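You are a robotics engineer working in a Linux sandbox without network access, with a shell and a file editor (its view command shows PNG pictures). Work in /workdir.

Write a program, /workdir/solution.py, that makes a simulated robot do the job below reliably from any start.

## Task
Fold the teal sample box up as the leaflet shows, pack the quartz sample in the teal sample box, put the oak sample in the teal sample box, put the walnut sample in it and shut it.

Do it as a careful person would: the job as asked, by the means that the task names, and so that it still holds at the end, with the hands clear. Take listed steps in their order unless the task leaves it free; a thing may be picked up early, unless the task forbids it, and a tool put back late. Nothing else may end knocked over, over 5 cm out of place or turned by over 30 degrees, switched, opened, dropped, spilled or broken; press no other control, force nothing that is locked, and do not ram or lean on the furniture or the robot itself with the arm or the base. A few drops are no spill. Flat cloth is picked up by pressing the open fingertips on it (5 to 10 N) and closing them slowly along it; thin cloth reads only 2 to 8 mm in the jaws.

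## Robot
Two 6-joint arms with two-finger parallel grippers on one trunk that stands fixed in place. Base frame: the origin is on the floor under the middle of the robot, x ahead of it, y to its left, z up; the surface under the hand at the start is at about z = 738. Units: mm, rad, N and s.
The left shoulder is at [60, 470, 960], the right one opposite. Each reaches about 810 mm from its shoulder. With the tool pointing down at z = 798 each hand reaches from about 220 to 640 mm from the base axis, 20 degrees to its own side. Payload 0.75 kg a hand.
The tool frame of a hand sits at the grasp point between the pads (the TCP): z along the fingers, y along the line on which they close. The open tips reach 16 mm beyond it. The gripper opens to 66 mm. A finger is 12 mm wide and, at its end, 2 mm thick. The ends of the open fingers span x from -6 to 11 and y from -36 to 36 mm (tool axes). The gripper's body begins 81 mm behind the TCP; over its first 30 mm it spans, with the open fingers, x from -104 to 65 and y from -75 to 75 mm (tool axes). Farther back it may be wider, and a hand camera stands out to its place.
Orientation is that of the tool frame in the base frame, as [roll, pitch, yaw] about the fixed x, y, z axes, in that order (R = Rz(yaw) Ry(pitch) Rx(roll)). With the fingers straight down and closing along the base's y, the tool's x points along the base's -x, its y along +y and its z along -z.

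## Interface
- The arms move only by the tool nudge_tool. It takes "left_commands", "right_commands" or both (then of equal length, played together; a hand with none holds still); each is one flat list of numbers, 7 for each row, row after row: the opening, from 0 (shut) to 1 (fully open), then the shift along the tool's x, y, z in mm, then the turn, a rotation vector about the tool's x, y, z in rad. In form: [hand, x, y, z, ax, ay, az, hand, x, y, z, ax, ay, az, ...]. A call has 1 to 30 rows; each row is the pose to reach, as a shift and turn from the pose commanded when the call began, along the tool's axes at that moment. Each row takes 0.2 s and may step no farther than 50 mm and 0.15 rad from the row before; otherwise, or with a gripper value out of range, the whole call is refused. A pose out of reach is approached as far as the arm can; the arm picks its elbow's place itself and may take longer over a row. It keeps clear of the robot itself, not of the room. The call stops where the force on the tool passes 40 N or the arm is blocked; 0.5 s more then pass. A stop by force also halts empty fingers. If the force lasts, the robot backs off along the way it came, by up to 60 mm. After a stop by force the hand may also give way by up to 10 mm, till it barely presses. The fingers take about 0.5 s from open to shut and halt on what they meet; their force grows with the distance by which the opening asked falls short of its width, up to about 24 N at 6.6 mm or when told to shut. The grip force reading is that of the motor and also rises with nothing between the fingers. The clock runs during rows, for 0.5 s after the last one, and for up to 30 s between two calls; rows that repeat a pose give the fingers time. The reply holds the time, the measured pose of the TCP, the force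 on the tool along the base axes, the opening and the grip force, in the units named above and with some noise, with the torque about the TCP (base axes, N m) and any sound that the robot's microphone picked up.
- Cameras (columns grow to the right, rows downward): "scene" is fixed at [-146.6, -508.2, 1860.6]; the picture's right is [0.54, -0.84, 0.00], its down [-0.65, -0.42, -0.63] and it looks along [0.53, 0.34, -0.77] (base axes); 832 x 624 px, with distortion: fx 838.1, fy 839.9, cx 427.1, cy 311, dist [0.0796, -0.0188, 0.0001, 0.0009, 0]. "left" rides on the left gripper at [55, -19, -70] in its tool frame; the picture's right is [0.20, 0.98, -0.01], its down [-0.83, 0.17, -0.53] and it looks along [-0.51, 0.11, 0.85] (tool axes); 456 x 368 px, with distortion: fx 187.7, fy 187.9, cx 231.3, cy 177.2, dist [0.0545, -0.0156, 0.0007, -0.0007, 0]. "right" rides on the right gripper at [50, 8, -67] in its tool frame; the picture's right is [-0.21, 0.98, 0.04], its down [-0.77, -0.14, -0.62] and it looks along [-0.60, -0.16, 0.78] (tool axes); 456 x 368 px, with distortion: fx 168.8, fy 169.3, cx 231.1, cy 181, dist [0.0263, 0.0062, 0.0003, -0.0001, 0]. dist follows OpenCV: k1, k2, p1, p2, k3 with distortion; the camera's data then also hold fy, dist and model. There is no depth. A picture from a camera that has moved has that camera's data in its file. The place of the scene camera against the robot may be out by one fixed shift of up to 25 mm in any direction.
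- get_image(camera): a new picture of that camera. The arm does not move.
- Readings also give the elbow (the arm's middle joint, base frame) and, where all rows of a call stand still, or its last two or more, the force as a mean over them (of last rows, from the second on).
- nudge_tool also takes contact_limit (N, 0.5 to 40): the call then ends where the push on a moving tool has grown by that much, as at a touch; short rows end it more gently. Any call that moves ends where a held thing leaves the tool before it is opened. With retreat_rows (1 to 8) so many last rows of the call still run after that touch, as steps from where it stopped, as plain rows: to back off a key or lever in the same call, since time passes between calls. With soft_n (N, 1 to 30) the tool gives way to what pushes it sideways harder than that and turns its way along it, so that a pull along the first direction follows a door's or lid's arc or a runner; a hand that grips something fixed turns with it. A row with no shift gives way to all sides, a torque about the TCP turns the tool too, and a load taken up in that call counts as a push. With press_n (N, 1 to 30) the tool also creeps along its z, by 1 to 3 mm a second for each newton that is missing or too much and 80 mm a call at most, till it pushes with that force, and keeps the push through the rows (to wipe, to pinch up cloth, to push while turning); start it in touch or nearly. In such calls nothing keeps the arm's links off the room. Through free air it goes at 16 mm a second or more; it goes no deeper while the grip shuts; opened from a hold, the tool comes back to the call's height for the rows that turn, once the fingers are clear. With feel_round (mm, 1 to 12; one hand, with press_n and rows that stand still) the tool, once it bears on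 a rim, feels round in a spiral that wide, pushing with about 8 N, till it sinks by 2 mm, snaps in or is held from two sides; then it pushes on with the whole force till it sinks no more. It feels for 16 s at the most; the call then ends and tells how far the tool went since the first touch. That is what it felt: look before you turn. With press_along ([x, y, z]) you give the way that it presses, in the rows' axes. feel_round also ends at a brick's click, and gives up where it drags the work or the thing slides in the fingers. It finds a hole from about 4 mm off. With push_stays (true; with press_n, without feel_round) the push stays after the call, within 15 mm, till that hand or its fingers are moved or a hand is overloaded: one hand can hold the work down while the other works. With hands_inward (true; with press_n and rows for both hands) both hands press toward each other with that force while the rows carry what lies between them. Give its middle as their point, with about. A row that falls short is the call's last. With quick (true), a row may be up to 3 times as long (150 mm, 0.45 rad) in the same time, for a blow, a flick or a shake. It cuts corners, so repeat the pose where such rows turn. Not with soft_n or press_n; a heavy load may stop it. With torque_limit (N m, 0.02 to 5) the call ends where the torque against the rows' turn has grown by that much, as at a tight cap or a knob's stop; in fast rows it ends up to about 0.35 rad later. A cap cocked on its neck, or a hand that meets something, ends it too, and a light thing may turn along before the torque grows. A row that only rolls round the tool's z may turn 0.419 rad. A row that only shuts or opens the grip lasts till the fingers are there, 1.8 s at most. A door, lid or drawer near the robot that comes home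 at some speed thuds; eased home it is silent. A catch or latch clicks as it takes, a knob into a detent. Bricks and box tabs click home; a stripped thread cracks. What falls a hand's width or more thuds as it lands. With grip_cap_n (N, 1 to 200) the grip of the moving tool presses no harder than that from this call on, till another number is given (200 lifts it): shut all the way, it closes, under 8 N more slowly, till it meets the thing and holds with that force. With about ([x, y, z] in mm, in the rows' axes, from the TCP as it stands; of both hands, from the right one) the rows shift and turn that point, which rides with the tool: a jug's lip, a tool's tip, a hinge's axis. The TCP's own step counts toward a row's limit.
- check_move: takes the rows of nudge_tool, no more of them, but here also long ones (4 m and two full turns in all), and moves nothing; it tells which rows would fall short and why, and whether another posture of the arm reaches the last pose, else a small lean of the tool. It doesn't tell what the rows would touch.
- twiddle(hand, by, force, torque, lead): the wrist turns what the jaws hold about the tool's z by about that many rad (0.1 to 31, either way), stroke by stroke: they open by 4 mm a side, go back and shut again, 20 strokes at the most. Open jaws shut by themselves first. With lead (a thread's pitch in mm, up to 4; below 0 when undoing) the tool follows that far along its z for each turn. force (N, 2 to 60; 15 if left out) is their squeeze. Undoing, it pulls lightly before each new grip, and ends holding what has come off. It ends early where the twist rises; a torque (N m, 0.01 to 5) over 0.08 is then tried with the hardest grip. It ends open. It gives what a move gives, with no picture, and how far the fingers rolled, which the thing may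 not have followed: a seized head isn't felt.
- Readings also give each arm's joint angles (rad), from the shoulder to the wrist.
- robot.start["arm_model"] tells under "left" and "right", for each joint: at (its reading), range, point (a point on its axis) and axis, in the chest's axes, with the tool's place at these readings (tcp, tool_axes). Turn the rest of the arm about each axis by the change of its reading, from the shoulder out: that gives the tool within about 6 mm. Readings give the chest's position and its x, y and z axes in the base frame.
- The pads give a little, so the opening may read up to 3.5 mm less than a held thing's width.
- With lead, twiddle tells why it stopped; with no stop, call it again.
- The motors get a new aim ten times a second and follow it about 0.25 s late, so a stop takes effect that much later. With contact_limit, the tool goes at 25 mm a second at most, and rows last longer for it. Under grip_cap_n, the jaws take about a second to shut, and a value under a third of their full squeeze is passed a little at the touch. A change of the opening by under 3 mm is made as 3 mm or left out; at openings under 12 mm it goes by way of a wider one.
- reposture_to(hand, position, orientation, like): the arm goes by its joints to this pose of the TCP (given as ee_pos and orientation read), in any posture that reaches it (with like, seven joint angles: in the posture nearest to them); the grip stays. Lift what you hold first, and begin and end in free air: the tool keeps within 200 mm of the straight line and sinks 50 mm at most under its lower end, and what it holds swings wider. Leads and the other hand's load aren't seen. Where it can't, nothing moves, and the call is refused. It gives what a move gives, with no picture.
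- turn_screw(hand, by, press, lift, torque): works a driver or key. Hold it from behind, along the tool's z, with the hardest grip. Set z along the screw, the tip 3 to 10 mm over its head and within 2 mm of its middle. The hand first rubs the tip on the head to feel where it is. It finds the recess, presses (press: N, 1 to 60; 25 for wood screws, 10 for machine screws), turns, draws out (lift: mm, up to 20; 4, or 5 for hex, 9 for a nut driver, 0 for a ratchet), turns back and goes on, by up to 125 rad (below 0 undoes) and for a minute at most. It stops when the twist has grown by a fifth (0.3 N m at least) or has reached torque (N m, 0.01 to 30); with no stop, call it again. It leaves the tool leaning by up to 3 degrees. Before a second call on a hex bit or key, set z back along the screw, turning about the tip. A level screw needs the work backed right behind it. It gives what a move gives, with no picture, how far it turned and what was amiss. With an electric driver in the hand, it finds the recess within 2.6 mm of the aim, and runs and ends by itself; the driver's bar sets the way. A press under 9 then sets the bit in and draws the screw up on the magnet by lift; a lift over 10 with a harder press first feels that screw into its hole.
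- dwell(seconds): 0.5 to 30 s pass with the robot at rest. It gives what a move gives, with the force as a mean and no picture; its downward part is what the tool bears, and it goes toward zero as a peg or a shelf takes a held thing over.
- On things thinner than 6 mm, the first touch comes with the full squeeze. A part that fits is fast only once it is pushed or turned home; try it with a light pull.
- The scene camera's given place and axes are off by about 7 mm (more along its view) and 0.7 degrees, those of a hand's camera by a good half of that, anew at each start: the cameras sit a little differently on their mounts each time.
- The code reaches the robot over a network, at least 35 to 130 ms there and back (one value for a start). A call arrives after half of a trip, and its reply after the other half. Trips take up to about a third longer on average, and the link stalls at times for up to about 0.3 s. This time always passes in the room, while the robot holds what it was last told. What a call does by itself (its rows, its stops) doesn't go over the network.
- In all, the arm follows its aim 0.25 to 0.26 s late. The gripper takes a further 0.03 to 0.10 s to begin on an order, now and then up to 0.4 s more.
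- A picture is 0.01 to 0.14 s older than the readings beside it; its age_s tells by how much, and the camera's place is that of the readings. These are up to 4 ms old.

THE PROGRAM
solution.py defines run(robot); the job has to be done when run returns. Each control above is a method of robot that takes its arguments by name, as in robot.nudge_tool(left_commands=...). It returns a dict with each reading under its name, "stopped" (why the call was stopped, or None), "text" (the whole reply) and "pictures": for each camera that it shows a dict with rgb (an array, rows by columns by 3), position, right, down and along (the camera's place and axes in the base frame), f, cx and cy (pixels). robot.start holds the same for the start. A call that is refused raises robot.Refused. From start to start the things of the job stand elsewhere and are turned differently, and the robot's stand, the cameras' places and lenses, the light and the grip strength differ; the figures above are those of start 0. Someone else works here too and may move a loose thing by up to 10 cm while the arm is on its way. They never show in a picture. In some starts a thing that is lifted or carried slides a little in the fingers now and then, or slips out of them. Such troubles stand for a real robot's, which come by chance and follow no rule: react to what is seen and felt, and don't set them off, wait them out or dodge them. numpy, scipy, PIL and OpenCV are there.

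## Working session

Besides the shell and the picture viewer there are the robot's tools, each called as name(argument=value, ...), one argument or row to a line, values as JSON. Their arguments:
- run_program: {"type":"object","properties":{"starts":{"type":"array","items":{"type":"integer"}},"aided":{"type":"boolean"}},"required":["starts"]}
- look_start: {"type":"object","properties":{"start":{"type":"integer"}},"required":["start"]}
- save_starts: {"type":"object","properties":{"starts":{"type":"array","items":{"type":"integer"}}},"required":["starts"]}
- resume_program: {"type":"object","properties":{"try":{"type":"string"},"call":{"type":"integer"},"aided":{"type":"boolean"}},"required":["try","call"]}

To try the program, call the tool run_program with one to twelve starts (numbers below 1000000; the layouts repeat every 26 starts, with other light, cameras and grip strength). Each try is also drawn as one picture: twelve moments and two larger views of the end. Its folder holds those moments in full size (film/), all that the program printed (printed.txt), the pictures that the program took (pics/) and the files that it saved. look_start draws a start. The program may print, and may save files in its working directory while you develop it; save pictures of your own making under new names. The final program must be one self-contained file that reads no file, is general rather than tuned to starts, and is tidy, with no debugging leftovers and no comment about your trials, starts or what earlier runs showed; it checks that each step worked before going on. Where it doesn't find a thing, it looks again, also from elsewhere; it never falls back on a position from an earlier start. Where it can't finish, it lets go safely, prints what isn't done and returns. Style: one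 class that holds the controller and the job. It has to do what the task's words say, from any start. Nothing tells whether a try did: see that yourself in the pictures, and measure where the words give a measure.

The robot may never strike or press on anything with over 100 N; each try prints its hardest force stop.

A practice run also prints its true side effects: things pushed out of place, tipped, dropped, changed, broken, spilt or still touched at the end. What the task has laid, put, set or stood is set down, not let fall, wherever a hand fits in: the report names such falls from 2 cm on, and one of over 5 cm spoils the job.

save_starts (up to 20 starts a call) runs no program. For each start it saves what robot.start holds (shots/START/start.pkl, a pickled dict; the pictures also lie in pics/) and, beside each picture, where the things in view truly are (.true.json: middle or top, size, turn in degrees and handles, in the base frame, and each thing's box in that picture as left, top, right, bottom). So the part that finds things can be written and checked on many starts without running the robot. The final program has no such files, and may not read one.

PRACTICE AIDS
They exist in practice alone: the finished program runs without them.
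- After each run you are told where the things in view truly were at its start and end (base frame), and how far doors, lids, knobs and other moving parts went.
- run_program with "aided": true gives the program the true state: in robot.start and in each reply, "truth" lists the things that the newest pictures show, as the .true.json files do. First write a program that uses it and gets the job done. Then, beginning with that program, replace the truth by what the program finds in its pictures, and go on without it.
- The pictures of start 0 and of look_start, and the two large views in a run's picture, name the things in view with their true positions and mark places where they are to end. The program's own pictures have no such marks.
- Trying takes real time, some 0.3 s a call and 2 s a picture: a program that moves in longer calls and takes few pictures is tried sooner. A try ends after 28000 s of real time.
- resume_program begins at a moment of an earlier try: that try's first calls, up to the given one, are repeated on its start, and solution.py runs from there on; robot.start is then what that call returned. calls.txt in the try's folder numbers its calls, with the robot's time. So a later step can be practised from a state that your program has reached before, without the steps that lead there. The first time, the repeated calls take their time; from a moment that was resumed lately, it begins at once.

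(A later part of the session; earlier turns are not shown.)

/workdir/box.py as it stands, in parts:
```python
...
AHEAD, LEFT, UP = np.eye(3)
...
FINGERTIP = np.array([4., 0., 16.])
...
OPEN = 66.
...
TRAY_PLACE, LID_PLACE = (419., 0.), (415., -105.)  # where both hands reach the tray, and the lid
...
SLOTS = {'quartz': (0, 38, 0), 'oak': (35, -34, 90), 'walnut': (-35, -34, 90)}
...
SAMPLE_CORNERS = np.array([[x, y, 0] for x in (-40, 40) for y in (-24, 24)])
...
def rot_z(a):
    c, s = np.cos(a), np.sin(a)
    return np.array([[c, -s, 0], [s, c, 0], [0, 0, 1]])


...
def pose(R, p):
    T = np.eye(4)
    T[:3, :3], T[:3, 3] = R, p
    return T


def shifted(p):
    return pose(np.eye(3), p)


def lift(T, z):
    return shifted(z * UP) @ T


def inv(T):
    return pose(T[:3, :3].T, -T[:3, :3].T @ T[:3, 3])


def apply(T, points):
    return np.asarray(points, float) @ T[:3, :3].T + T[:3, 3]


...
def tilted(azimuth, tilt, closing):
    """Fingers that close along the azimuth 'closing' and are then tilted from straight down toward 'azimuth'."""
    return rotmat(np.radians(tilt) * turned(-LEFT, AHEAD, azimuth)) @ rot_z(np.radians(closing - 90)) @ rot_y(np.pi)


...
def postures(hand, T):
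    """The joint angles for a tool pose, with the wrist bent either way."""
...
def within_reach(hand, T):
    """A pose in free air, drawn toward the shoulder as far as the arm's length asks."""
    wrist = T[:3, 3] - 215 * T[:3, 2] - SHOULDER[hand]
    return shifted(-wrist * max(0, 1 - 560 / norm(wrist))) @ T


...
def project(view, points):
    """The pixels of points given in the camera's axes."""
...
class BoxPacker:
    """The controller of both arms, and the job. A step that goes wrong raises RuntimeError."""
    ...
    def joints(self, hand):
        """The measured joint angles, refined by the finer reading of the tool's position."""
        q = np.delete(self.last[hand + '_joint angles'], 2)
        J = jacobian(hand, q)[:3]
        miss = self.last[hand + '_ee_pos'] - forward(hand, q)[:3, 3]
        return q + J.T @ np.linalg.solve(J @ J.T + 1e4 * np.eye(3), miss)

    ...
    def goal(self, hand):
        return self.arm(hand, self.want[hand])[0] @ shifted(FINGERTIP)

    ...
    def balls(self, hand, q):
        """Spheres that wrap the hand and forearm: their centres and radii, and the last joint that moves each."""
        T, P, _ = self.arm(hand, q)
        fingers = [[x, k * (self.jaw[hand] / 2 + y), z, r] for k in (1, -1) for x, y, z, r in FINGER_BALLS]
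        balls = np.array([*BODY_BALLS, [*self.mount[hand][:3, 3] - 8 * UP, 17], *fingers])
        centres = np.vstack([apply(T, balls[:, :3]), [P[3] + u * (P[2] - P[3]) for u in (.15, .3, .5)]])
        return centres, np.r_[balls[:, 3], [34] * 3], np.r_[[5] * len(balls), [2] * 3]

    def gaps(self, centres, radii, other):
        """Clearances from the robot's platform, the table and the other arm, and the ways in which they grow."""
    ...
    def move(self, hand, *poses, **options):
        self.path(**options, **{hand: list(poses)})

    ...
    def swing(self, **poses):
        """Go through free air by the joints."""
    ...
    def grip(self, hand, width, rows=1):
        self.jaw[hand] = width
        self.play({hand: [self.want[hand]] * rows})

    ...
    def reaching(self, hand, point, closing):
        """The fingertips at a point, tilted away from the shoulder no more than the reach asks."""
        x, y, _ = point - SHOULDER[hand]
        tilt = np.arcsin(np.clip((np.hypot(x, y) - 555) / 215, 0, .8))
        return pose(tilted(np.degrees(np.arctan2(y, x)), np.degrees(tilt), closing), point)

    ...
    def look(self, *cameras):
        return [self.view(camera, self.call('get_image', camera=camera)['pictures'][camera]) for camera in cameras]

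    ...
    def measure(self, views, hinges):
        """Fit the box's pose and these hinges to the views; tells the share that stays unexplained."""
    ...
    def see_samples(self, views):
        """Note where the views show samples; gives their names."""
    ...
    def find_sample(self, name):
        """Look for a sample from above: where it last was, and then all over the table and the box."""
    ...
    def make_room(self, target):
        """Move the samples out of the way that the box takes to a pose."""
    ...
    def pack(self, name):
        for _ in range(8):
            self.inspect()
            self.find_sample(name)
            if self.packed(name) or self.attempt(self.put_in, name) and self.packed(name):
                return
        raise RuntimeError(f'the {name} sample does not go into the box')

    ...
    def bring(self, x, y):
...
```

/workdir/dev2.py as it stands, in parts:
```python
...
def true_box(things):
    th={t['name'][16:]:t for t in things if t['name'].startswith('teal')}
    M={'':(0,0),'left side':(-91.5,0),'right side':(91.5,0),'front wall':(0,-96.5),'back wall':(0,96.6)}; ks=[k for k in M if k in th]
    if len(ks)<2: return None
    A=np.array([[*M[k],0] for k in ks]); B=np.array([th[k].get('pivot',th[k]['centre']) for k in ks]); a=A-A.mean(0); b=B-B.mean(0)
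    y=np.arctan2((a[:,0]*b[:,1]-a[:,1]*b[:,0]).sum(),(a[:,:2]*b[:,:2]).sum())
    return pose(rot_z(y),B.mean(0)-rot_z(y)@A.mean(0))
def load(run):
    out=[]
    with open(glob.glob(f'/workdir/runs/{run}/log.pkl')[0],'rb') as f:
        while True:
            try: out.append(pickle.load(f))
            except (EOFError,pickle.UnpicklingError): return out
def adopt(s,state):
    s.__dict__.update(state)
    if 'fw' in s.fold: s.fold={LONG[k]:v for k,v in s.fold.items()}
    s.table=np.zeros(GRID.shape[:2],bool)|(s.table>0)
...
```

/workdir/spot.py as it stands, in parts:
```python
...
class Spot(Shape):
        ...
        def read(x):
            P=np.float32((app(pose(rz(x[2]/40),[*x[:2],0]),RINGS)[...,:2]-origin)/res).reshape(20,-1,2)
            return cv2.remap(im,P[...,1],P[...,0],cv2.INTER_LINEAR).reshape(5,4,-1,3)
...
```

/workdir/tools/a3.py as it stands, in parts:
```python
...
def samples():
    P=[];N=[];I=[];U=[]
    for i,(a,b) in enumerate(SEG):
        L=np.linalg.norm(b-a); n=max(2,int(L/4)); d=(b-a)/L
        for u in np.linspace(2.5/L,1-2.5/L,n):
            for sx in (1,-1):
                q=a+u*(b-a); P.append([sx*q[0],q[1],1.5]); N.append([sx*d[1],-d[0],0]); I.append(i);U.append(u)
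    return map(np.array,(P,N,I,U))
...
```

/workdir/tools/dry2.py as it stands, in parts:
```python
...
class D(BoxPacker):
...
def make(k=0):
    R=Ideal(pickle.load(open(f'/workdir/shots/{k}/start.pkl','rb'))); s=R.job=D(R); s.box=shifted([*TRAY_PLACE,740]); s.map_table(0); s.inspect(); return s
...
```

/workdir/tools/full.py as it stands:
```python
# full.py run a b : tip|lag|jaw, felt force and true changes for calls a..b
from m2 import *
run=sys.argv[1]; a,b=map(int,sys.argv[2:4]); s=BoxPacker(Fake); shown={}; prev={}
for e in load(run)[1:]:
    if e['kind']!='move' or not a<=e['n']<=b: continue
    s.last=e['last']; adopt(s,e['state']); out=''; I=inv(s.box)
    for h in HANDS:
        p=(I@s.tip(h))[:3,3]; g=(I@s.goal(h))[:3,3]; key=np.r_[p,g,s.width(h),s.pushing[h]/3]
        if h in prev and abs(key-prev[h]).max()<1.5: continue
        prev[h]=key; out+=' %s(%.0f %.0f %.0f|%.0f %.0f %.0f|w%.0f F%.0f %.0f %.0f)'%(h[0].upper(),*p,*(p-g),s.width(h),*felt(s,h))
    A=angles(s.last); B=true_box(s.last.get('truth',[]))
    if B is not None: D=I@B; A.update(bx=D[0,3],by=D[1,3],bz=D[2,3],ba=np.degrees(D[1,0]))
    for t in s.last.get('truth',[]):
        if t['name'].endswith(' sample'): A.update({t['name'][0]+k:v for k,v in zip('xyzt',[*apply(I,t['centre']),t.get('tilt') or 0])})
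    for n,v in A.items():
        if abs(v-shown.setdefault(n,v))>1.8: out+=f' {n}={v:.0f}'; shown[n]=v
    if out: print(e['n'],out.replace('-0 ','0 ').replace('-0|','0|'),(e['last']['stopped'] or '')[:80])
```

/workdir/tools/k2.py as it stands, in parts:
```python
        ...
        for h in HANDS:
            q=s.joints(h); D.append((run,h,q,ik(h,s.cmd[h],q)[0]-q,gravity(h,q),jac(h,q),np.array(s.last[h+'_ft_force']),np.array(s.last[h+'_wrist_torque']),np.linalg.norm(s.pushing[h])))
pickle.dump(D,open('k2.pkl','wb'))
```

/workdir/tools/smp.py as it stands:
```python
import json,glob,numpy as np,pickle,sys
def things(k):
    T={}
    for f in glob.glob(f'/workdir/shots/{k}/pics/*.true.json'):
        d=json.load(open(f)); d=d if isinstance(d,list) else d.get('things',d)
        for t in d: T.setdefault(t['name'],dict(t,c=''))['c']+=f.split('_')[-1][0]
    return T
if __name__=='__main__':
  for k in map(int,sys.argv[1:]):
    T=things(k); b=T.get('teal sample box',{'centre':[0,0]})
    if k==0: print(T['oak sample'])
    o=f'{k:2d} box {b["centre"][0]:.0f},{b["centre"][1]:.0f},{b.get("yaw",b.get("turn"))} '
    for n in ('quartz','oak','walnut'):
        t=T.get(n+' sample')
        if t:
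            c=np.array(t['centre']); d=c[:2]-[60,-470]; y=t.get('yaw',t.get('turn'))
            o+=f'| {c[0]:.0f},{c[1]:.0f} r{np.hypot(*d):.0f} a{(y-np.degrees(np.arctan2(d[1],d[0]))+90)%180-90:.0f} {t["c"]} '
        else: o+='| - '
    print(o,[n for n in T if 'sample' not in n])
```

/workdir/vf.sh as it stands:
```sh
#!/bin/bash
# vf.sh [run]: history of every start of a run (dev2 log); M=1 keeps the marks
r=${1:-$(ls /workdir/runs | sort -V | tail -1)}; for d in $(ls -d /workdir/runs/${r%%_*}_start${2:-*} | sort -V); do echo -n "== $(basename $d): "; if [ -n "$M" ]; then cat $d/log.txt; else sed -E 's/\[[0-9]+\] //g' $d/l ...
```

```bash
cd /workdir/tools && cat > jq.py <<'EOF'
# jq.py run hand a b : joints, their miss (mrad) and the reply's force
from m2 import *
run,h=sys.argv[1:3]; a,b=map(int,sys.argv[3:5]); s=BoxPacker(Fake); np.set_printoptions(precision=2)
for e in load(run)[1:]:
    if e['kind']!='move' or not a<=e['n']<=b: continue
    s.last=e['last']; adopt(s,e['state']); q=s.joints(h); A=s.balls(h,q); B=s.balls(OTHER[h],s.joints(OTHER[h]))
    G=norm(A[0][:,None]-B[0],axis=2)-A[1][:,None]-B[1]; c=min(postures(h,s.cmd[h]),key=lambda p:norm(p-q))
    print(e['n'],q,'miss',np.int32(1e3*(q-s.want[h])),'cmd',np.int32(1e3*(c-q)),np.int32(s.last[h+'_ft_force']),'gap %.0f'%G.min(),[int(i) for i in np.unravel_index(G.argmin(),G.shape)],'plat %.0f'%next(s.gaps(A[0],A[1],None))[0].min())
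    if os.environ.get('T'): print(re.sub(r'\n(left|right|chest)[^\n]*','',s.last['text'])[:600])
EOF
python3 jq.py 085_start13 right 203 206; python3 jq.py 085_start52 right 594 597;  T=1 python3 jq.py 085_start13 right 205 206 | cut -c1-500; python3 jq.py 085_start52 right 628 631
```

```text
203 [ 0.91  0.93  1.12  0.14  0.84 -0.85] miss [-4  2 -7  2  4  1] cmd [-61 -11 -13 -12 -10 -12] [-13  -7   4] gap 36 [14, 3] plat 126
204 [ 0.91  0.93  1.12  0.14  0.84 -0.85] miss [-4  2 -8  3  3  0] cmd [-102  -14  -17  -23  -15  -17] [-16  -2   2] gap 35 [14, 3] plat 127
205 [ 0.9   0.93  1.07  0.14  0.91 -0.85] miss [ 5 31 -6  7 -1 15] cmd [-113  -86  -25  -27  -15  -24] [ -8  11 -14] gap 33 [14, 3] plat 132
206 [ 0.89  0.91  1.12  0.13  0.91 -0.85] miss [0 0 0 0 0 0] cmd [  0 -17  -6   0   0   0] [-6 -6  2] gap 41 [14, 3] plat 133
594 [ 1.06  1.09  0.83  0.18  0.82 -0.72] miss [ -4   2 -10   4   7  -3] cmd [-56 -10  -8 -13 -10  -6] [-13 -13   5] gap 50 [0, 3] plat 66
595 [ 1.06  1.09  0.83  0.18  0.82 -0.72] miss [-5  1 -7  4  5 -3] cmd [-95 -11 -13 -21 -11 -11] [-18 -11   4] gap 50 [0, 3] plat 66
596 [ 1.05  1.08  0.79  0.18  0.88 -0.72] miss [  0  15 -12   6   7   5] cmd [-102  -74  -16  -22  -20   -9] [-6 12 -9] gap 45 [14, 3] plat 73
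597 [ 1.05  1.09  0.82  0.18  0.86 -0.7 ] miss [0 0 0 0 0 0] cmd [  0 -18  -6   0  -1   0] [-2 -2  0] gap 51 [0, 3] plat 68
205 [ 0.9   0.93  1.07  0.14  0.91 -0.85] miss [ 5 31 -6  7 -1 15] cmd [-113  -86  -25  -27  -15  -24] [ -8  11 -14] gap 33 [14, 3] plat 132
t: 339.0
206 [ 0.89  0.91  1.12  0.13  0.91 -0.85] miss [0 0 0 0 0 0] cmd [  0 -17  -6   0   0   0] [-6 -6  2] gap 41 [14, 3] plat 133
t: 340.3
stops so far: 1, the hardest at 40 N
stopped in row 4 (right hand): the force on the tool passed its limit at 40 N (the readings are from after the stop); the commanded pose is now the measured one
628 [ 0.94  1.15  0.61  0.28  0.97 -0.64] miss [-11 -10   8   1  -4   7] cmd [-58   1 -14 -11  -7 -12] [-9 -2  4] gap 33 [4, 3] plat 136
629 [ 0.92  1.17  0.62  0.29  0.9  -0.66] miss [-16  12 -11   1   0   5] cmd [-46 -14   9 -11 -10 -14] [0 6 4] gap 21 [4, 3] plat 146
630 [ 0.91  1.18  0.66  0.29  0.85 -0.68] miss [0 0 0 0 0 0] cmd [  0 -18  -6   1  -1   0] [1 0 2] gap 15 [4, 3] plat 147
631 [ 0.91  1.18  0.65  0.3   0.85 -0.68] miss [-2  0 -3  1  2  2] cmd [ 0 -5  1  1 -7 -4] [-10 -12   6] gap 12 [4, 3] plat 148
```

```bash
cd /workdir && cat > tools/ed.py <<'EOF'
class Ed:
    def __init__(s,p='/workdir/box.py'): s.p=p; s.t=open(p).read()
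    def __call__(s,a,b):
        assert s.t.count(a)==1,(s.t.count(a),a)
        s.t=s.t.replace(a,b); open(s.p,'w').write(s.t)
    def between(s,a,z,b): i=s.t.index(a); s(s.t[i:s.t.index(z,i)],b)
rep=Ed()
EOF
cd tools && python3 - <<'EOF'
from ed import rep
rep('''    def carry(self, name, routes, upright=False):
''','''    def check_on(self, name, grasp):
        """Look at a sample from behind a pose that grasps it, or else from elsewhere."""
        self.move('right', grasp @ shifted([12, 0, -100]), speed=120)
        if name not in self.see_samples(self.look('right')):
            self.find_sample(name)

    def carry(self, name, routes, upright=False):
''')
rep('''            if name not in self.see_samples(self.look('right')):
                self.find_sample(name)
            elif abs(apply''','''            self.check_on(name, plan[0])
            if abs(apply''')
rep('''        self.move('right', lift(grasp, 30), grasp, hold=1)
''','''        self.swing(right=lift(plan[0], 90))
        self.move('right', lift(grasp, 30), grasp, hold=1)
''')
rep('''        self.move('right', lift(end, 25), lift(end, 100), speed=90)
        self.grip('right', OPEN)
        if name not in self.see_samples(self.look('right')):
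            self.find_sample(name)
''','''        self.move('right', lift(end, 25), lift(end, 70), speed=90)
        self.jaw['right'] = OPEN
        self.check_on(name, end)
''')
rep('''        for x, y, closing in ((*last, 90), (320, -280, 70), (470, -330, 110), (*over_box, 120), (330, -560, 30),
                              (500, -520, 90), (*last, 170), (400, -400, 200)):
            self.swing(right=within_reach('right', pose(tilted(0, 0, closing), [x, y, self.box[2, 3] + 240])))
''','''        for x, y, closing in ((*last, 90), (320, -280, 70), (470, -330, 110), (*over_box, 120), (330, -560, 30),
                              (500, -520, 90), (*last, 170), (400, -400, 200)):
            above = self.reaching('right', np.array([x, y, self.box[2, 3]]), closing) @ shifted(-230 * UP)
            self.swing(right=within_reach('right', above))
''')
rep('''[290, -650], [560, -30])''','''[290, -650], [620, -30])''')
EOF
cat dry2.py | head -60
```

```text
# dry2.py k..: box.py against an ideal robot
import sys,time; sys.path.insert(0,'/workdir')
from dev2 import *
class Ideal:
    Refused=KeyError; n=rows=0
    def __init__(s,start): s.start=start
    def nudge_tool(s,**k):
        j=s.job; r=dict(s.start,text='',stopped=None)
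        for h in HANDS:
            q=j.want[h]; r[h+'_joint angles']=list(np.insert(q,2,0)); r[h+'_ee_pos']=list(forward(h,q)[:3,3]); r[h+'_gripper_width']=j.jaw[h]
        s.n+=1; return r
    reposture_to=nudge_tool
class D(BoxPacker):
    tag=''; least={}
    def attempt(s,step,*a): s.tag=step.__name__; s.name=s.tag[:5]+(SHORT.get(a[0],'') if a and isinstance(a[0],str) else ''); return super().attempt(step,*a)
    def send(s):
        for row in s.rows:
            B={h:s.balls(h,min(postures(h,row[h][0] if h in row else s.cmd[h]),key=lambda q:norm(q-s.want[h]))) for h in HANDS}
            g=(norm(B['left'][0][:,None]-B['right'][0],axis=2)-B['left'][1][:,None]-B['right'][1]).min(); k=getattr(s,'name',''); s.least[k]=round(min(s.least.get(k,999),g))
        super().send()
    def measure(s,v,hinges):
        for n in hinges: s.fold[n]=5 if s.tag=='start_fold' else 90 if s.tag in('roll_front','tuck_lid') else {'flap':57,'front wall':48,'wall top':4,'back wall':25,'lid':3}.get(n,91)
        return 0
    def look(s,*a): return [None]
    def map_table(s,v): s.table=(GRID[...,0]>200)&(GRID[...,1]>-600)
    def see_samples(s,v): return set(s.samples)
    def spot_samples(s,*a,**k): return []
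    def holds_sample(s): s.held=min(s.samples,key=lambda n:norm((s.samples[n]-s.goal('right'))[:3,3])); s.rel=inv(s.goal('right'))@s.samples[s.held]; return True
    def grip(s,h,w,*a):
        super().grip(h,w,*a)
        if w==57: T=s.goal(h)@s.rel; s.samples[s.held]=pose(rot_z(np.arctan2(T[1,0],T[0,0])),[*T[:2,3],758.5])
    def rake(s,n): super().rake(n); T=s.samples[n]; T[:2,3]-=100*unit(T[:2,3]-[60,-470]); print('raked')
    def drag(s,target): super().drag(target); s.box=target
def make(k=0):
    R=Ideal(pickle.load(open(f'/workdir/shots/{k}/start.pkl','rb'))); s=R.job=D(R); s.box=shifted([*TRAY_PLACE,740]); s.map_table(0); s.inspect(); return s
if __name__=='__main__':
    from smp import things
    s=make(); s.samples={n:pose(rot_z(np.radians(t['yaw'])),[*t['centre'][:2],758.5]) for n in SLOTS for t in [things(sys.argv[1])[n+' sample']]}; t0=time.time()
    s.inset=int((sys.argv+[0])[2]); s.place_blank=lambda:0; s.run(); print(s.robot.n,'calls',round(time.time()-t0),'s',s.least,{n:(inv(s.box)@T)[:2,3] for n,T in s.samples.items()})
```

```bash
cd /workdir/tools && cat > dry3.py <<'EOF'
# dry3.py k..: packing only, and whether the samples are in the picture when they are checked on
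from dry2 import *
from smp import things
def margin(s,name):
    v=s.robot.start['pictures']['right']; E=s.goal('right')@shifted(-FINGERTIP)@s.mount['right']
    p=project(v,apply(inv(E)@s.samples[name],1.06*SAMPLE_CORNERS)); return int(min(p.min(),456-p[:,0].max())),int(p[:,1].max())
def check_on(s,name,g): BoxPacker.check_on(s,name,g); s.M.append(margin(s,name))
D.check_on=check_on
for k in sys.argv[1:]:
    s=make(k); s.M=[]; s.samples={n:pose(rot_z(np.radians(t['yaw'])),[*t['centre'][:2],758.5]) for n in SLOTS for t in [things(k).get(n+' sample')] if t}
    s.make_room(s.box); s.bring(*LID_PLACE); s.fold['front wall']=90
    for n in s.samples: s.pack(n)
    print(k,len(s.M),min(m[0] for m in s.M),max(m[1] for m in s.M),end='; ',flush=True)
EOF
export OMP_NUM_THREADS=1; ks=$(ls ../shots | grep -E '^[0-9]+$' | sort -n); (python3 dry3.py $(echo "$ks" | sed -n 'p;n') > /tmp/1.txt 2>&1 & python3 dry3.py $(echo "$ks" | sed -n 'n;p') >/tmp/2.txt 2>&1; wait); cat /tmp/1.txt /tmp/2.txt | tr '\n' ' '
```

```text
0 10 62 163; 2 10 64 170; 4 16 20 160; raked 6 16 71 181; 8 14 85 183; 10 16 31 157; 12 12 12 151; 14 8 53 165; 16 8 19 151; 18 16 78 189; 20 16 73 192; 22 14 41 169; 24 16 59 161; 26 10 91 187; 31 12 59 168; 35 8 66 180; 39 10 40 162; 44 12 76 170; 49 10 86 181; raked 52 12 76 181; 66 8 79 178; 73 12 42 165; 78 10 46 162; 1 8 74 179; 3 8 60 172; 5 12 48 165; 7 16 50 169; 9 16 54 168; 11 8 80 185; 13 10 76 175; 15 10 68 178; 17 16 68 183; 19 8 32 158; 21 16 55 162; 23 16 47 159; 25 16 92 194; 28 16 48 153; raked 32 16 73 178; 38 14 51 160; 40 8 45 168; 47 16 31 143; 50 16 92 190; 65 10 62 171; 70 10 45 156; 75 16 57 183; 91 10 72 180; 
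```

run_program(
  starts=[23,3,4,17,21,32],
  aided=true,
)

```text
start 23: the program ran to its end; ended at 1420 s after 877 calls; force stops 0; side effects: none; picture: runs/086_start23/film.png
truly, at the start (base frame, mm): teal sample box middle [488.0, 191.0, 737.0], turned 11.0 degrees; quartz sample middle [618.0, -176.0, 746.0], turned 86.0 degrees; teal sample box inside top [488.0, 193.0, 739.0], turned 11.0 degrees; oak sample middle [592.0, -64.0, 746.0], turned -170.0 degrees; walnut sample middle [443.0, -203.0, 746.0], turned -151.0 degrees; teal sample box left side middle [373.0, 169.0, 737.0], turned to 0.0 degrees (shut 90.0, open 0.0); teal sample box left back ear middle [351.0, 289.0, 737.0], turned to 0.0 degrees (shut 90.0, open 0.0); teal sample box back wall middle [466.0, 311.0, 737.0], turned to -0.0 degrees (shut 90.0, open 0.0); teal sample box left front ear middle [396.0, 49.0, 737.0], turned to -0.0 degrees (shut 90.0, open 0.0); teal sample box front wall middle [511.0, 71.0, 737.0], turned to -0.0 degrees (shut 90.0, open 0.0); teal sample box right side middle [603.0, 213.0, 737.0], turned to 0.0 degrees (shut 90.0, open 0.0); teal sample box wall top middle [516.0, 42.0, 737.0], turned to -0.0 degrees (shut 90.0, open 0.0); teal sample box left lid wing middle [338.0, 410.0, 737.0], turned to 0.0 degrees (shut 90.0, open 0.0); teal sample box right back ear middle [581.0, 332.0, 737.0], turned to 0.0 degrees (shut 90.0, open 0.0); teal sample box lid middle [444.0, 426.0, 737.0], turned to 0.0 degrees (shut 90.0, open 0.0); teal sample box inner wall middle [521.0, 15.0, 737.0], turned to 0.0 degrees (shut 90.0, open 0.0)
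truly, at the end (base frame, mm): teal sample box inside top [429.0, -95.0, 739.0], turned -1.0 degrees; teal sample box wall top middle [428.0, -191.0, 788.0], turned to 92.1 degrees (shut 90.0, open 0.0); teal sample box front wall middle [428.0, -194.0, 763.0], turned to 89.5 degrees (shut 90.0, open 0.0); teal sample box lid flap middle [428.0, -182.0, 766.0], turned to 86.8 degrees (shut 90.0, open 0.0); teal sample box inner wall middle [428.0, -187.0, 763.0], turned to 87.1 degrees (shut 90.0, open 0.0); teal sample box left side middle [339.0, -96.0, 763.0], turned to 91.4 degrees (shut 90.0, open 0.0); teal sample box left lid wing middle [342.0, -92.0, 767.0], turned to 89.7 degrees (shut 90.0, open 0.0); teal sample box lid middle [430.0, -90.0, 787.0], turned to 93.0 degrees (shut 90.0, open 0.0); teal sample box right lid wing middle [514.0, -95.0, 767.0], turned to 96.1 degrees (shut 90.0, open 0.0); teal sample box right side middle [521.0, -98.0, 763.0], turned to 90.5 degrees (shut 90.0, open 0.0); teal sample box back wall middle [431.0, 1.0, 763.0], turned to 87.6 degrees (shut 90.0, open 0.0)
truly, parts that move: teal sample box left side turns from 90 (shut) to 0 (open) degrees: 0 at the start, 0 to 156.2 on the way, 91.4 at the end; teal sample box left back ear turns from 90 (shut) to 0 (open) degrees: 0 at the start, -62.3 to 169.2 on the way, 89.5 at the end; teal sample box back wall turns from 90 (shut) to 0 (open) degrees: -0 at the start, -8.6 to 90.5 on the way, 87.6 at the end; teal sample box left front ear turns from 90 (shut) to 0 (open) degrees: -0 at the start, -62.3 to 172 on the way, 89.6 at the end; teal sample box front wall turns from 90 (shut) to 0 (open) degrees: -0 at the start, -0 to 90.7 on the way, 89.5 at the end; teal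 sample box right side turns from 90 (shut) to 0 (open) degrees: 0 at the start, 0 to 157 on the way, 90.5 at the end; teal sample box wall top turns from 90 (shut) to 0 (open) degrees: -0 at the start, -0 to 98.5 on the way, 92.1 at the end; teal sample box left lid wing turns from 90 (shut) to 0 (open) degrees: 0 at the start, 0 to 172 on the way, 89.7 at the end

start 3: the program ran to its end; ended at 1339 s after 817 calls; force stops 0; side effects: none; picture: runs/086_start3/film.png
truly, at the start (base frame, mm): teal sample box middle [519.0, -188.0, 743.0], turned -6.0 degrees; quartz sample middle [475.0, -613.0, 751.0], turned -165.0 degrees; teal sample box inside top [520.0, -186.0, 744.0], turned -6.0 degrees; oak sample middle [483.0, -448.0, 751.0], turned -161.0 degrees; walnut sample middle [234.0, -670.0, 751.0], turned 19.0 degrees; teal sample box left back ear middle [415.0, -55.0, 743.0], turned to 0.0 degrees (shut 90.0, open 0.0); teal sample box left side middle [403.0, -176.0, 743.0], turned to 0.0 degrees (shut 90.0, open 0.0); teal sample box left lid wing middle [437.0, 64.0, 743.0], turned to 0.0 degrees (shut 90.0, open 0.0); teal sample box back wall middle [532.0, -66.0, 743.0], turned to -0.0 degrees (shut 90.0, open 0.0); teal sample box left front ear middle [391.0, -298.0, 743.0], turned to -0.0 degrees (shut 90.0, open 0.0); teal sample box lid middle [543.0, 50.0, 743.0], turned to 0.0 degrees (shut 90.0, open 0.0); teal sample box inner wall middle [502.0, -367.0, 743.0], turned to 0.0 degrees (shut 90.0, open 0.0); teal sample box wall top middle [505.0, -338.0, 743.0], turned to -0.0 degrees (shut 90.0, open 0.0); teal sample box front wall middle [507.0, -310.0, 743.0], turned to -0.0 degrees (shut 90.0, open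 0.0); teal sample box lid flap middle [554.0, 162.0, 743.0], turned to 0.0 degrees (shut 90.0, open 0.0); teal sample box right back ear middle [648.0, -78.0, 743.0], turned to 0.0 degrees (shut 90.0, open 0.0)
truly, at the end (base frame, mm): teal sample box inside top [428.0, -94.0, 744.0], turned 0.0 degrees; teal sample box wall top middle [429.0, -189.0, 794.0], turned to 92.6 degrees (shut 90.0, open 0.0); teal sample box front wall middle [429.0, -192.0, 768.0], turned to 89.5 degrees (shut 90.0, open 0.0); teal sample box inner wall middle [429.0, -185.0, 768.0], turned to 86.6 degrees (shut 90.0, open 0.0); teal sample box lid flap middle [429.0, -181.0, 770.0], turned to 86.5 degrees (shut 90.0, open 0.0); teal sample box left side middle [338.0, -96.0, 768.0], turned to 91.4 degrees (shut 90.0, open 0.0); teal sample box left lid wing middle [341.0, -92.0, 772.0], turned to 90.4 degrees (shut 90.0, open 0.0); teal sample box lid middle [428.0, -88.0, 792.0], turned to 93.2 degrees (shut 90.0, open 0.0); teal sample box right side middle [520.0, -95.0, 768.0], turned to 89.5 degrees (shut 90.0, open 0.0); teal sample box back wall middle [428.0, 2.0, 768.0], turned to 87.6 degrees (shut 90.0, open 0.0)
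truly, parts that move: teal sample box left back ear turns from 90 (shut) to 0 (open) degrees: 0 at the start, -63.2 to 171.2 on the way, 89.6 at the end; teal sample box left side turns from 90 (shut) to 0 (open) degrees: 0 at the start, 0 to 156.4 on the way, 91.4 at the end; teal sample box left lid wing turns from 90 (shut) to 0 (open) degrees: 0 at the start, 0 to 172 on the way, 90.4 at the end; teal sample box back wall turns from 90 (shut) to 0 (open) degrees: -0 at the start, -3.3 to 90.6 on the way, 87.6 at the end; teal sample box left front ear turns from 90 (shut) to 0 (open) degrees: -0 at the start, -63.3 to 172 on the way, 89.6 at the end; teal sample box lid turns from 90 (shut) to 0 (open) degrees: 0 at the start, -2.3 to 93.2 on the way, 93.2 at the end; teal sample box inner wall turns from 90 (shut) to 0 (open) degrees: 0 at the start, -0.4 to 111.6 on the way, 86.6 at the end; teal sample box wall top turns from 90 (shut) to 0 (open) degrees: -0 at the start, -0 to 97.6 on the way, 92.6 at the end

start 4: the program ran to its end; ended at 1409 s after 864 calls; force stops 0; side effects: none; picture: runs/086_start4/film.png
truly, at the start (base frame, mm): teal sample box middle [482.0, 263.0, 736.0], turned 14.0 degrees; quartz sample middle [331.0, -45.0, 744.0], turned 11.0 degrees; teal sample box inside top [481.0, 265.0, 737.0], turned 14.0 degrees; oak sample middle [589.0, -24.0, 744.0], turned 77.0 degrees; walnut sample middle [511.0, -15.0, 744.0], turned 63.0 degrees; teal sample box left side middle [368.0, 235.0, 736.0], turned to 0.0 degrees (shut 90.0, open 0.0); teal sample box left back ear middle [339.0, 354.0, 736.0], turned to 0.0 degrees (shut 90.0, open 0.0); teal sample box back wall middle [453.0, 382.0, 736.0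], turned to -0.0 degrees (shut 90.0, open 0.0); teal sample box left front ear middle [397.0, 116.0, 736.0], turned to -0.0 degrees (shut 90.0, open 0.0); teal sample box front wall middle [510.0, 144.0, 736.0], turned to -0.0 degrees (shut 90.0, open 0.0); teal sample box left lid wing middle [320.0, 473.0, 736.0], turned to 0.0 degrees (shut 90.0, open 0.0); teal sample box right side middle [595.0, 291.0, 736.0], turned to 0.0 degrees (shut 90.0, open 0.0); teal sample box lid middle [425.0, 495.0, 736.0], turned to 0.0 degrees (shut 90.0, open 0.0); teal sample box right back ear middle [566.0, 409.0, 736.0], turned to 0.0 degrees (shut 90.0, open 0.0); teal sample box wall top middle [517.0, 116.0, 736.0], turned to -0.0 degrees (shut 90.0, open 0.0); teal sample box inner wall middle [524.0, 88.0, 736.0], turned to 0.0 degrees (shut 90.0, open 0.0)
truly, at the end (base frame, mm): teal sample box middle [420.0, -107.0, 736.0], turned -1.0 degrees; teal sample box inside top [420.0, -105.0, 737.0], turned -1.0 degrees; teal sample box wall top middle [419.0, -200.0, 787.0], turned to 93.5 degrees (shut 90.0, open 0.0); teal sample box front wall middle [419.0, -204.0, 762.0], turned to 89.5 degrees (shut 90.0, open 0.0); teal sample box lid flap middle [419.0, -192.0, 766.0], turned to 87.2 degrees (shut 90.0, open 0.0); teal sample box inner wall middle [419.0, -197.0, 761.0], turned to 85.7 degrees (shut 90.0, open 0.0); teal sample box left lid wing middle [333.0, -102.0, 767.0], turned to 89.7 degrees (shut 90.0, open 0.0); teal sample box left side middle [329.0, -106.0, 762.0], turned to 91.4 degrees (shut 90.0, open 0.0); teal sample box lid middle [420.0, -100.0, 787.0], turned to 92.4 degrees (shut 90.0, open 0.0); teal sample box right side middle [511.0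, -108.0, 762.0], turned to 90.8 degrees (shut 90.0, open 0.0); teal sample box back wall middle [421.0, -9.0, 762.0], turned to 87.5 degrees (shut 90.0, open 0.0)
truly, parts that move: teal sample box left side turns from 90 (shut) to 0 (open) degrees: 0 at the start, 0 to 157.2 on the way, 91.4 at the end; teal sample box left back ear turns from 90 (shut) to 0 (open) degrees: 0 at the start, -65.7 to 167.9 on the way, 89.5 at the end; teal sample box back wall turns from 90 (shut) to 0 (open) degrees: -0 at the start, -5.6 to 90.5 on the way, 87.5 at the end; teal sample box left front ear turns from 90 (shut) to 0 (open) degrees: -0 at the start, -65.7 to 171 on the way, 89.6 at the end; teal sample box front wall turns from 90 (shut) to 0 (open) degrees: -0 at the start, -0 to 90.6 on the way, 89.5 at the end; teal sample box left lid wing turns from 90 (shut) to 0 (open) degrees: 0 at the start, 0 to 169.6 on the way, 89.7 at the end; teal sample box right side turns from 90 (shut) to 0 (open) degrees: 0 at the start, 0 to 157.3 on the way, 90.8 at the end; teal sample box lid turns from 90 (shut) to 0 (open) degrees: 0 at the start, -1 to 92.4 on the way, 92.4 at the end

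start 17: the program ran to its end; ended at 1560 s after 929 calls; force stops 1, the hardest at 40 N; side effects: none; picture: runs/086_start17/film.png
truly, at the start (base frame, mm): teal sample box middle [470.0, 83.0, 736.0], turned 10.0 degrees; quartz sample middle [472.0, -200.0, 744.0], turned 56.0 degrees; teal sample box inside top [470.0, 84.0, 737.0], turned 10.0 degrees; oak sample middle [359.0, -159.0, 744.0], turned 30.0 degrees; walnut sample middle [662.0, -185.0, 744.0], turned 166.0 degrees; teal sample box left front ear middle [376.0, -58.0, 736.0], turned to -0.0 degrees (shut 90.0, open 0.0); teal sample box inner wall middle [501.0, -94.0, 736.0], turned to 0.0 degrees (shut 90.0, open 0.0); teal sample box wall top middle [496.0, -66.0, 736.0], turned to -0.0 degrees (shut 90.0, open 0.0); teal sample box front wall middle [491.0, -38.0, 736.0], turned to -0.0 degrees (shut 90.0, open 0.0); teal sample box left side middle [355.0, 63.0, 736.0], turned to 0.0 degrees (shut 90.0, open 0.0); teal sample box left back ear middle [334.0, 183.0, 736.0], turned to 0.0 degrees (shut 90.0, open 0.0); teal sample box right front ear middle [606.0, -18.0, 736.0], turned to -0.0 degrees (shut 90.0, open 0.0); teal sample box back wall middle [450.0, 203.0, 736.0], turned to -0.0 degrees (shut 90.0, open 0.0); teal sample box left lid wing middle [324.0, 304.0, 736.0], turned to 0.0 degrees (shut 90.0, open 0.0); teal sample box lid middle [430.0, 319.0, 736.0], turned to 0.0 degrees (shut 90.0, open 0.0)
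truly, at the end (base frame, mm): teal sample box inside top [426.0, -96.0, 737.0], turned 0.0 degrees; teal sample box wall top middle [425.0, -192.0, 787.0], turned to 93.7 degrees (shut 90.0, open 0.0); teal sample box front wall middle [425.0, -195.0, 762.0], turned to 89.5 degrees (shut 90.0, open 0.0); teal sample box lid flap middle [425.0, -183.0, 765.0], turned to 87.0 degrees (shut 90.0, open 0.0); teal sample box inner wall middle [425.0, -188.0, 761.0], turned to 85.5 degrees (shut 90.0, open 0.0); teal sample box left lid wing middle [339.0, -94.0, 766.0], turned to 89.9 degrees (shut 90.0, open 0.0); teal sample box left side middle [335.0, -97.0, 762.0], turned to 91.4 degrees (shut 90.0, open 0.0); teal sample box lid middle [426.0, -91.0, 786.0], turned to 92.7 degrees (shut 90.0, open 0.0); teal sample box right side middle [517.0, -99.0, 762.0], turned to 89.7 degrees (shut 90.0, open 0.0); teal sample box back wall middle [426.0, 0.0, 762.0], turned to 87.6 degrees (shut 90.0, open 0.0)
truly, parts that move: teal sample box left front ear turns from 90 (shut) to 0 (open) degrees: -0 at the start, -61.9 to 170.8 on the way, 89.6 at the end; teal sample box inner wall turns from 90 (shut) to 0 (open) degrees: 0 at the start, -0.3 to 112.8 on the way, 85.5 at the end; teal sample box wall top turns from 90 (shut) to 0 (open) degrees: -0 at the start, -0 to 97.9 on the way, 93.7 at the end; teal sample box front wall turns from 90 (shut) to 0 (open) degrees: -0 at the start, -0 to 90.5 on the way, 89.5 at the end; teal sample box left side turns from 90 (shut) to 0 (open) degrees: 0 at the start, 0 to 156 on the way, 91.4 at the end; teal sample box left back ear turns from 90 (shut) to 0 (open) degrees: 0 at the start, -61.9 to 172 on the way, 90.3 at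 the end; teal sample box right front ear turns from 90 (shut) to 0 (open) degrees: -0 at the start, -62.4 to 171.9 on the way, 89.6 at the end; teal sample box back wall turns from 90 (shut) to 0 (open) degrees: -0 at the start, -4.2 to 90.6 on the way, 87.6 at the end

start 21: the program ran to its end; ended at 1230 s after 749 calls; force stops 0; side effects: none; picture: runs/086_start21/film.png
truly, at the start (base frame, mm): teal sample box middle [386.0, 209.0, 738.0], turned -1.0 degrees; quartz sample middle [457.0, -66.0, 747.0], turned 20.0 degrees; teal sample box inside top [386.0, 211.0, 740.0], turned -1.0 degrees; oak sample middle [288.0, -40.0, 747.0], turned -174.0 degrees; walnut sample middle [358.0, -208.0, 747.0], turned -151.0 degrees; teal sample box back wall middle [388.0, 332.0, 738.0], turned to -0.0 degrees (shut 90.0, open 0.0); teal sample box right back ear middle [505.0, 329.0, 738.0], turned to 0.0 degrees (shut 90.0, open 0.0); teal sample box right side middle [503.0, 207.0, 738.0], turned to 0.0 degrees (shut 90.0, open 0.0); teal sample box left back ear middle [271.0, 333.0, 738.0], turned to 0.0 degrees (shut 90.0, open 0.0); teal sample box lid middle [390.0, 449.0, 738.0], turned to 0.0 degrees (shut 90.0, open 0.0); teal sample box left side middle [269.0, 211.0, 738.0], turned to 0.0 degrees (shut 90.0, open 0.0); teal sample box right lid wing middle [497.0, 450.0, 738.0], turned to 0.0 degrees (shut 90.0, open 0.0); teal sample box inner wall middle [383.0, 30.0, 738.0], turned to 0.0 degrees (shut 90.0, open 0.0); teal sample box front wall middle [384.0, 87.0, 738.0], turned to -0.0 degrees (shut 90.0, open 0.0); teal sample box left front ear middle [267.0, 89.0, 738.0], turned to -0.0 degrees (shut 90.0,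 open 0.0); teal sample box wall top middle [384.0, 58.0, 738.0], turned to -0.0 degrees (shut 90.0, open 0.0)
truly, at the end (base frame, mm): teal sample box inside top [415.0, -102.0, 740.0], turned -2.0 degrees; teal sample box wall top middle [411.0, -197.0, 790.0], turned to 83.6 degrees (shut 90.0, open 0.0); teal sample box front wall middle [411.0, -201.0, 764.0], turned to 89.5 degrees (shut 90.0, open 0.0); teal sample box lid flap middle [411.0, -189.0, 767.0], turned to 87.1 degrees (shut 90.0, open 0.0); teal sample box inner wall middle [411.0, -194.0, 765.0], turned to 95.5 degrees (shut 90.0, open 0.0); teal sample box left lid wing middle [328.0, -97.0, 769.0], turned to 89.3 degrees (shut 90.0, open 0.0); teal sample box left side middle [324.0, -100.0, 764.0], turned to 91.1 degrees (shut 90.0, open 0.0); teal sample box lid middle [415.0, -97.0, 789.0], turned to 92.6 degrees (shut 90.0, open 0.0); teal sample box left back ear middle [356.0, -8.0, 763.0], turned to 89.5 degrees (shut 90.0, open 0.0); teal sample box right side middle [506.0, -108.0, 764.0], turned to 90.6 degrees (shut 90.0, open 0.0); teal sample box back wall middle [419.0, -6.0, 764.0], turned to 87.6 degrees (shut 90.0, open 0.0)
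truly, parts that move: teal sample box back wall turns from 90 (shut) to 0 (open) degrees: -0 at the start, -4 to 90.5 on the way, 87.6 at the end; teal sample box right back ear turns from 90 (shut) to 0 (open) degrees: 0 at the start, -68.1 to 172 on the way, 89.5 at the end; teal sample box right side turns from 90 (shut) to 0 (open) degrees: 0 at the start, 0 to 157.7 on the way, 90.6 at the end; teal sample box left back ear turns from 90 (shut) to 0 (open) degrees: 0 at the start, -78.9 to 167 on the way, 89.5 at the end; teal sample box lid turns from 90 (shut) to 0 (open) degrees: 0 at the start, -1.6 to 92.6 on the way, 92.6 at the end; teal sample box left side turns from 90 (shut) to 0 (open) degrees: 0 at the start, 0 to 161.5 on the way, 91.1 at the end; teal sample box right lid wing turns from 90 (shut) to 0 (open) degrees: 0 at the start, 0 to 172 on the way, 96.2 at the end; teal sample box inner wall turns from 90 (shut) to 0 (open) degrees: 0 at the start, -0.1 to 111.1 on the way, 95.5 at the end

start 32: the program ran to its end; ended at 1210 s after 740 calls; force stops 0; side effects: none; picture: runs/086_start32/film.png
truly, at the start (base frame, mm): teal sample box middle [369.0, 203.0, 738.0], turned -6.0 degrees; quartz sample middle [591.0, -80.0, 747.0], turned 109.0 degrees; teal sample box inside top [370.0, 205.0, 740.0], turned -6.0 degrees; oak sample middle [416.0, -92.0, 747.0], turned -110.0 degrees; walnut sample middle [296.0, -22.0, 747.0], turned -2.0 degrees; teal sample box back wall middle [382.0, 325.0, 738.0], turned to -0.0 degrees (shut 90.0, open 0.0); teal sample box inner wall middle [351.0, 25.0, 738.0], turned to -0.0 degrees (shut 90.0, open 0.0); teal sample box left back ear middle [266.0, 337.0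, 738.0], turned to 0.0 degrees (shut 90.0, open 0.0); teal sample box wall top middle [354.0, 53.0, 738.0], turned to -0.0 degrees (shut 90.0, open 0.0); teal sample box right back ear middle [498.0, 313.0, 738.0], turned to 0.0 degrees (shut 90.0, open 0.0); teal sample box left side middle [253.0, 215.0, 738.0], turned to 0.0 degrees (shut 90.0, open 0.0); teal sample box right side middle [486.0, 191.0, 738.0], turned to 0.0 degrees (shut 90.0, open 0.0); teal sample box lid middle [394.0, 441.0, 738.0], turned to 0.0 degrees (shut 90.0, open 0.0); teal sample box front wall middle [357.0, 82.0, 738.0], turned to -0.0 degrees (shut 90.0, open 0.0); teal sample box left lid wing middle [288.0, 456.0, 738.0], turned to 0.0 degrees (shut 90.0, open 0.0); teal sample box right lid wing middle [501.0, 434.0, 738.0], turned to 0.0 degrees (shut 90.0, open 0.0)
truly, at the end (base frame, mm): teal sample box middle [429.0, -96.0, 738.0], turned 0.0 degrees; teal sample box left front ear middle [368.0, -189.0, 763.0], turned to 89.6 degrees (shut 90.0, open 0.0); teal sample box wall top middle [430.0, -189.0, 790.0], turned to 83.6 degrees (shut 90.0, open 0.0); teal sample box front wall middle [430.0, -192.0, 764.0], turned to 89.5 degrees (shut 90.0, open 0.0); teal sample box lid flap middle [430.0, -181.0, 769.0], turned to 87.3 degrees (shut 90.0, open 0.0); teal sample box inner wall middle [430.0, -185.0, 765.0], turned to 95.5 degrees (shut 90.0, open 0.0); teal sample box left lid wing middle [342.0, -92.0, 769.0], turned to 90.0 degrees (shut 90.0, open 0.0); teal sample box left side middle [339.0, -96.0, 764.0], turned to 91.4 degrees (shut 90.0, open 0.0); teal sample box lid middle [429.0, -88.0, 789.0], turned to 92.4 degrees (shut 90.0, open 0.0); teal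 sample box right lid wing middle [514.0, -91.0, 769.0], turned to 95.4 degrees (shut 90.0, open 0.0); teal sample box right side middle [520.0, -95.0, 764.0], turned to 91.0 degrees (shut 90.0, open 0.0); teal sample box back wall middle [429.0, 2.0, 764.0], turned to 87.5 degrees (shut 90.0, open 0.0)
truly, parts that move: teal sample box back wall turns from 90 (shut) to 0 (open) degrees: -0 at the start, -5.1 to 90.5 on the way, 87.5 at the end; teal sample box inner wall turns from 90 (shut) to 0 (open) degrees: -0 at the start, -0.4 to 112.6 on the way, 95.5 at the end; teal sample box left back ear turns from 90 (shut) to 0 (open) degrees: 0 at the start, -68.4 to 169.3 on the way, 89.5 at the end; teal sample box wall top turns from 90 (shut) to 0 (open) degrees: -0 at the start, -0 to 97.8 on the way, 83.6 at the end; teal sample box right back ear turns from 90 (shut) to 0 (open) degrees: 0 at the start, -66 to 171.2 on the way, 89.5 at the end; teal sample box left side turns from 90 (shut) to 0 (open) degrees: 0 at the start, 0 to 158 on the way, 91.4 at the end; teal sample box right side turns from 90 (shut) to 0 (open) degrees: 0 at the start, 0 to 157.2 on the way, 91 at the end; teal sample box lid turns from 90 (shut) to 0 (open) degrees: 0 at the start, -3.4 to 92.4 on the way, 92.4 at the end
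```

```bash
cd /workdir && ./vf.sh 086
```

```text
== 086_start3: cal0.86 cal0.84 cal0.93 poke+23 Ls:87 preRs:6/9 poke+19 Rs:84 Rs:91 Rfe:86/88 Rfe:92 Lfe:86 Lfe:92 poke+4 fw:36/45,wt14/6 (304 left tool) (310 heard: click, click) roll_front:fw90,wt79/90 Rbe:94 Lbe:87 drag: Lbe:94 drag: preRw:6 poke+18 Rw:93 preLw:1/5 drag: poke-41 Lw?:40 Lw:99 poke+18 flap:57,X+3 lift_lid:bw6/16,10/-2,Lw99/90,X+3 raise_back:bw29,lid1 :X+3 put_inq slid-1/1 put_inq:X+3 put_ino slid0/0 put_ino:X+3 put_inw slid1/2 put_inw: put_inw slid1/-0 put_inw: tuck_lid:bw94/88,103/93,flap57/86 <817 ! The box is folded, packed and shut.> END 817 
== 086_start4: cal0.87 cal0.89 parkq slid1/3 parkw slid4/5 parko slid6/1 cal0.92 poke-30 Ls?:30 Ls:88 drag: preRs:10 Rs:84 Rs:90 Rfe:90 Lfe:85 Lfe:92 poke+4 fw:44,wt7 (389 heard: click, click) roll_front:fw92,wt92/90 Rbe:89 Lbe:88 drag: preRw:4 drag: poke+18 Rw:98 preLw:2/6 poke-42 Lw?:44 Lw:94 drag: poke+32 flap:57 lift_lid:bw14/17,3/0 raise_back:bw28,lid5/3 : put_inq slid3/1 put_inq: put_ino slid1/0 put_ino: put_inw (776 left tool) <777 ! put in: stopped in row 8 (right hand): the held thing left the tool> put_inw?: put_inw slid1/1 put_inw: tuck_lid:bw92/88,94,flap57/87 <864 ! The box is folded, packed and shut.> END 864 
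== 086_start17: cal0.88 cal0.91 parko slid-0/-0 parkq slid0/0 cal0.93 edge Ls?:1 drag: poke+30 Ls:89 drag: preRs:6 poke+18 Rs:84 Rs:90 Rfe:89 Lfe:89 poke+3 fw:40/45,wt12/7 drag: (353 quartz moved 78) (368 heard: click, click) roll_front:fw92,wt94/90 parkq slid1/2 Rbe:92 Lbe:86 Lbe:94 drag: preRw:5 drag: poke+19 Rw:96 drag: preLw:0/5 <601 ! fold flat: stopped in row 3 (right hand): the force on the tool passed its limit at 40 N> Lw?:5/8 drag: poke-35 Lw?:32/35 drag: Lw:93 poke+38 flap:61/58 lift_lid:bw15,1 raise_back:bw32,lid0 : put_inq slid1/0 put_inq: put_ino slid-/2 put_ino: put_inw slid-/-2 put_inw: put_inw slid-2/0 put_inw: tuck_lid:bw89,98/93,flap61/87 <929 ! The box is folded, packed and shut.> END 929 
== 086_start21: cal0.97 cal0.94 parkw slid0/-1 parko slid-1/-1 parkq slid-0/2 cal0.96 poke+25 Ls:86 Ls:94 preRs:10 Rs:Ls94/87,85 Rs:88/92,X-4 Rfe:87 Lfe:88 poke+5 fw:41/45,wt10/6 (340 heard: click, click) roll_front:fw90,wt63/90 Rbe:90 Lbe:90 drag: preRw:4 poke+20 Rw:96 preLw:3/6 poke-42 Lw?:42 Lw:93 poke+22 flap:58 lift_lid:bw17,0 raise_back:bw32,lid1 : put_inq slid-0/1 put_inq: put_ino slid-1/-2 put_ino: put_inw slid-0/-1 put_inw: tuck_lid:bw89,101/93,flap58/87 <749 ! The box is folded, packed and shut.> END 749 
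== 086_start23: cal0.98 cal0.99 parkw slid-1/-1 parko slid-5/0 cal0.98 poke-34 Ls?:34 Ls:88 drag: preRs:12 Rs:82 Rs:89 Rfe:89 Lfe:84 Lfe:93 poke+2 fw:39/44,wt12/7 (341 left tool) (346 heard: click, click) roll_front:fw92,wt83/90 Rbe:89 Lbe:88 drag: preRw:3 poke+19 Rw:98 drag: preLw:6 edge Lw?:6 drag: poke-35 Lw?:34 drag: Lw:96 poke-39 flap?:37 flap:60 lift_lid:bw16,1 raise_back:bw32,lid1 : put_inq slid1/2 put_inq: put_inq slid1/1 put_inq: put_ino slid-1/-3 put_ino: put_inw slid1/-1 put_inw: tuck_lid:bw90,104/93,flap60/87 <877 ! The box is folded, packed and shut.> END 877 
== 086_start32: cal0.90 cal0.94 parkw slid2/2 parko slid0/-1 parkq slid-/1 tilt5 cal0.98 poke+15 Ls:90 preRs:10 Rs:82 Rs:89 Rfe:89 Lfe:88 poke+2 fw:42/44,wt10/6 (302 left tool) (307 heard: click, click) roll_front:fw92/90,wt93/90 Rbe:89 Lbe:88 drag: preRw:6 poke+20 Rw:96 preLw:2/6 drag: poke-41 Lw?:40 Lw:95 poke+28 flap:58 lift_lid:bw14,1/-2 raise_back:bw27/30,lid4/1 : put_inq slid-0/-0 put_inq: put_ino slid0/-1 put_ino: put_inw slid2/0 put_inw: tuck_lid:bw90/88,100/92,flap58/87 <740 ! The box is folded, packed and shut.> END 740 
```

```bash
cd /workdir/tools && python3 full.py 086_start17 350 355; echo; python3 full.py 086_start4 773 783; echo; cat > pk.py <<'EOF'
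# pk.py run.. : the samples' true places in the box frame at each measure() after the folding
from m2 import *
for run in sys.argv[1:]:
    tr={}; out=[]
    for e in load(run)[1:]:
        if 'r' in e: tr.update({t['name']:t for t in e['r'].get('truth',[])})
        if e['kind']=='measure' and e['state']['fold']['back wall']>20:
            B=true_box(tr.values())
            for n in SLOTS:
                t=tr[n+' sample']; p=apply(inv(B),t['centre']); txt='%s(%.0f %.0f %.0f a%.0f%s)'%(n[0],*p,(t['yaw']-np.degrees(B[1,0])+45)%180-45,' tilt%d'%t['tilt'] if t.get('tilt') else '')
                if abs(p[:2]).max()<130 and norm(p-tr.get(n,np.full(3,1e3)))>2.5: out.append(txt); tr[n]=p
    print(run,*out)
EOF
python3 pk.py 086_start{3,4,17,21,23,32} 085_start{9,12,13,14,52}
```

```text
350  L(14 50 14|-1 0 -2|w0 F2 -2 -1) R(35 -233 115|0 0 -1|w40 F6 3 -2) 
351  L(14 48 5|-1 -2 0|w0 F5 -6 -9) 
352  L(15 48 4|0 -2 -1|w0 F4 -5 -31) 
353  R(43 -188 32|8 -6 6|w40 F7 9 -15) qx=37 qy=-219 
354  R(32 -105 68|-3 2 1|w40 F6 8 -10) iw=5 fw=90 
355  R(33 -98 65|-2 2 -1|w40 F2 6 -10) iw=10 

773  L(-149 230 328|1 0 -2|w66 F-1 1 6) R(-5 -256 3|0 0 0|w66 F3 1 -16) 
774  R(-4 -256 3|0 0 0|w47 F2 1 -13) 
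775  R(-5 -254 33|-1 1 0|w47 F-2 0 13) wy=-257 wz=42 
776  L(-149 230 328|0 0 0|w66 F0 0 -2) R(-4 -155 60|0 0 0|w0 F0 0 -3) wy=-180 wz=11 stopped in row 8 (right hand): the held thing left the tool; the commanded pose 
778  R(-5 -155 59|-1 0 -1|w25 F1 1 -9) 
779  L(-150 229 333|0 0 0|w66 F-1 2 3) 
780  R(-6 -153 300|-1 1 0|w25 F-4 -3 12) 
781  L(-150 230 334|0 0 2|w66 F0 -1 -1) 
783  L(-49 252 301|-29 -13 1|w66 F3 -2 -0) R(-23 -111 192|-3 4 22|w66 F3 2 -4) 
Traceback (most recent call last):
  File "/workdir/tools/pk.py", line 8, in <module>
    B=true_box(tr.values())
  File "/workdir/dev2.py", line 10, in true_box
    th={t['name'][16:]:t for t in things if t['name'].startswith('teal')}
                                            ~^^^^^^^^
IndexError: only integers, slices (`:`), ellipsis (`...`), numpy.newaxis (`None`) and integer or boolean arrays are valid indices
```

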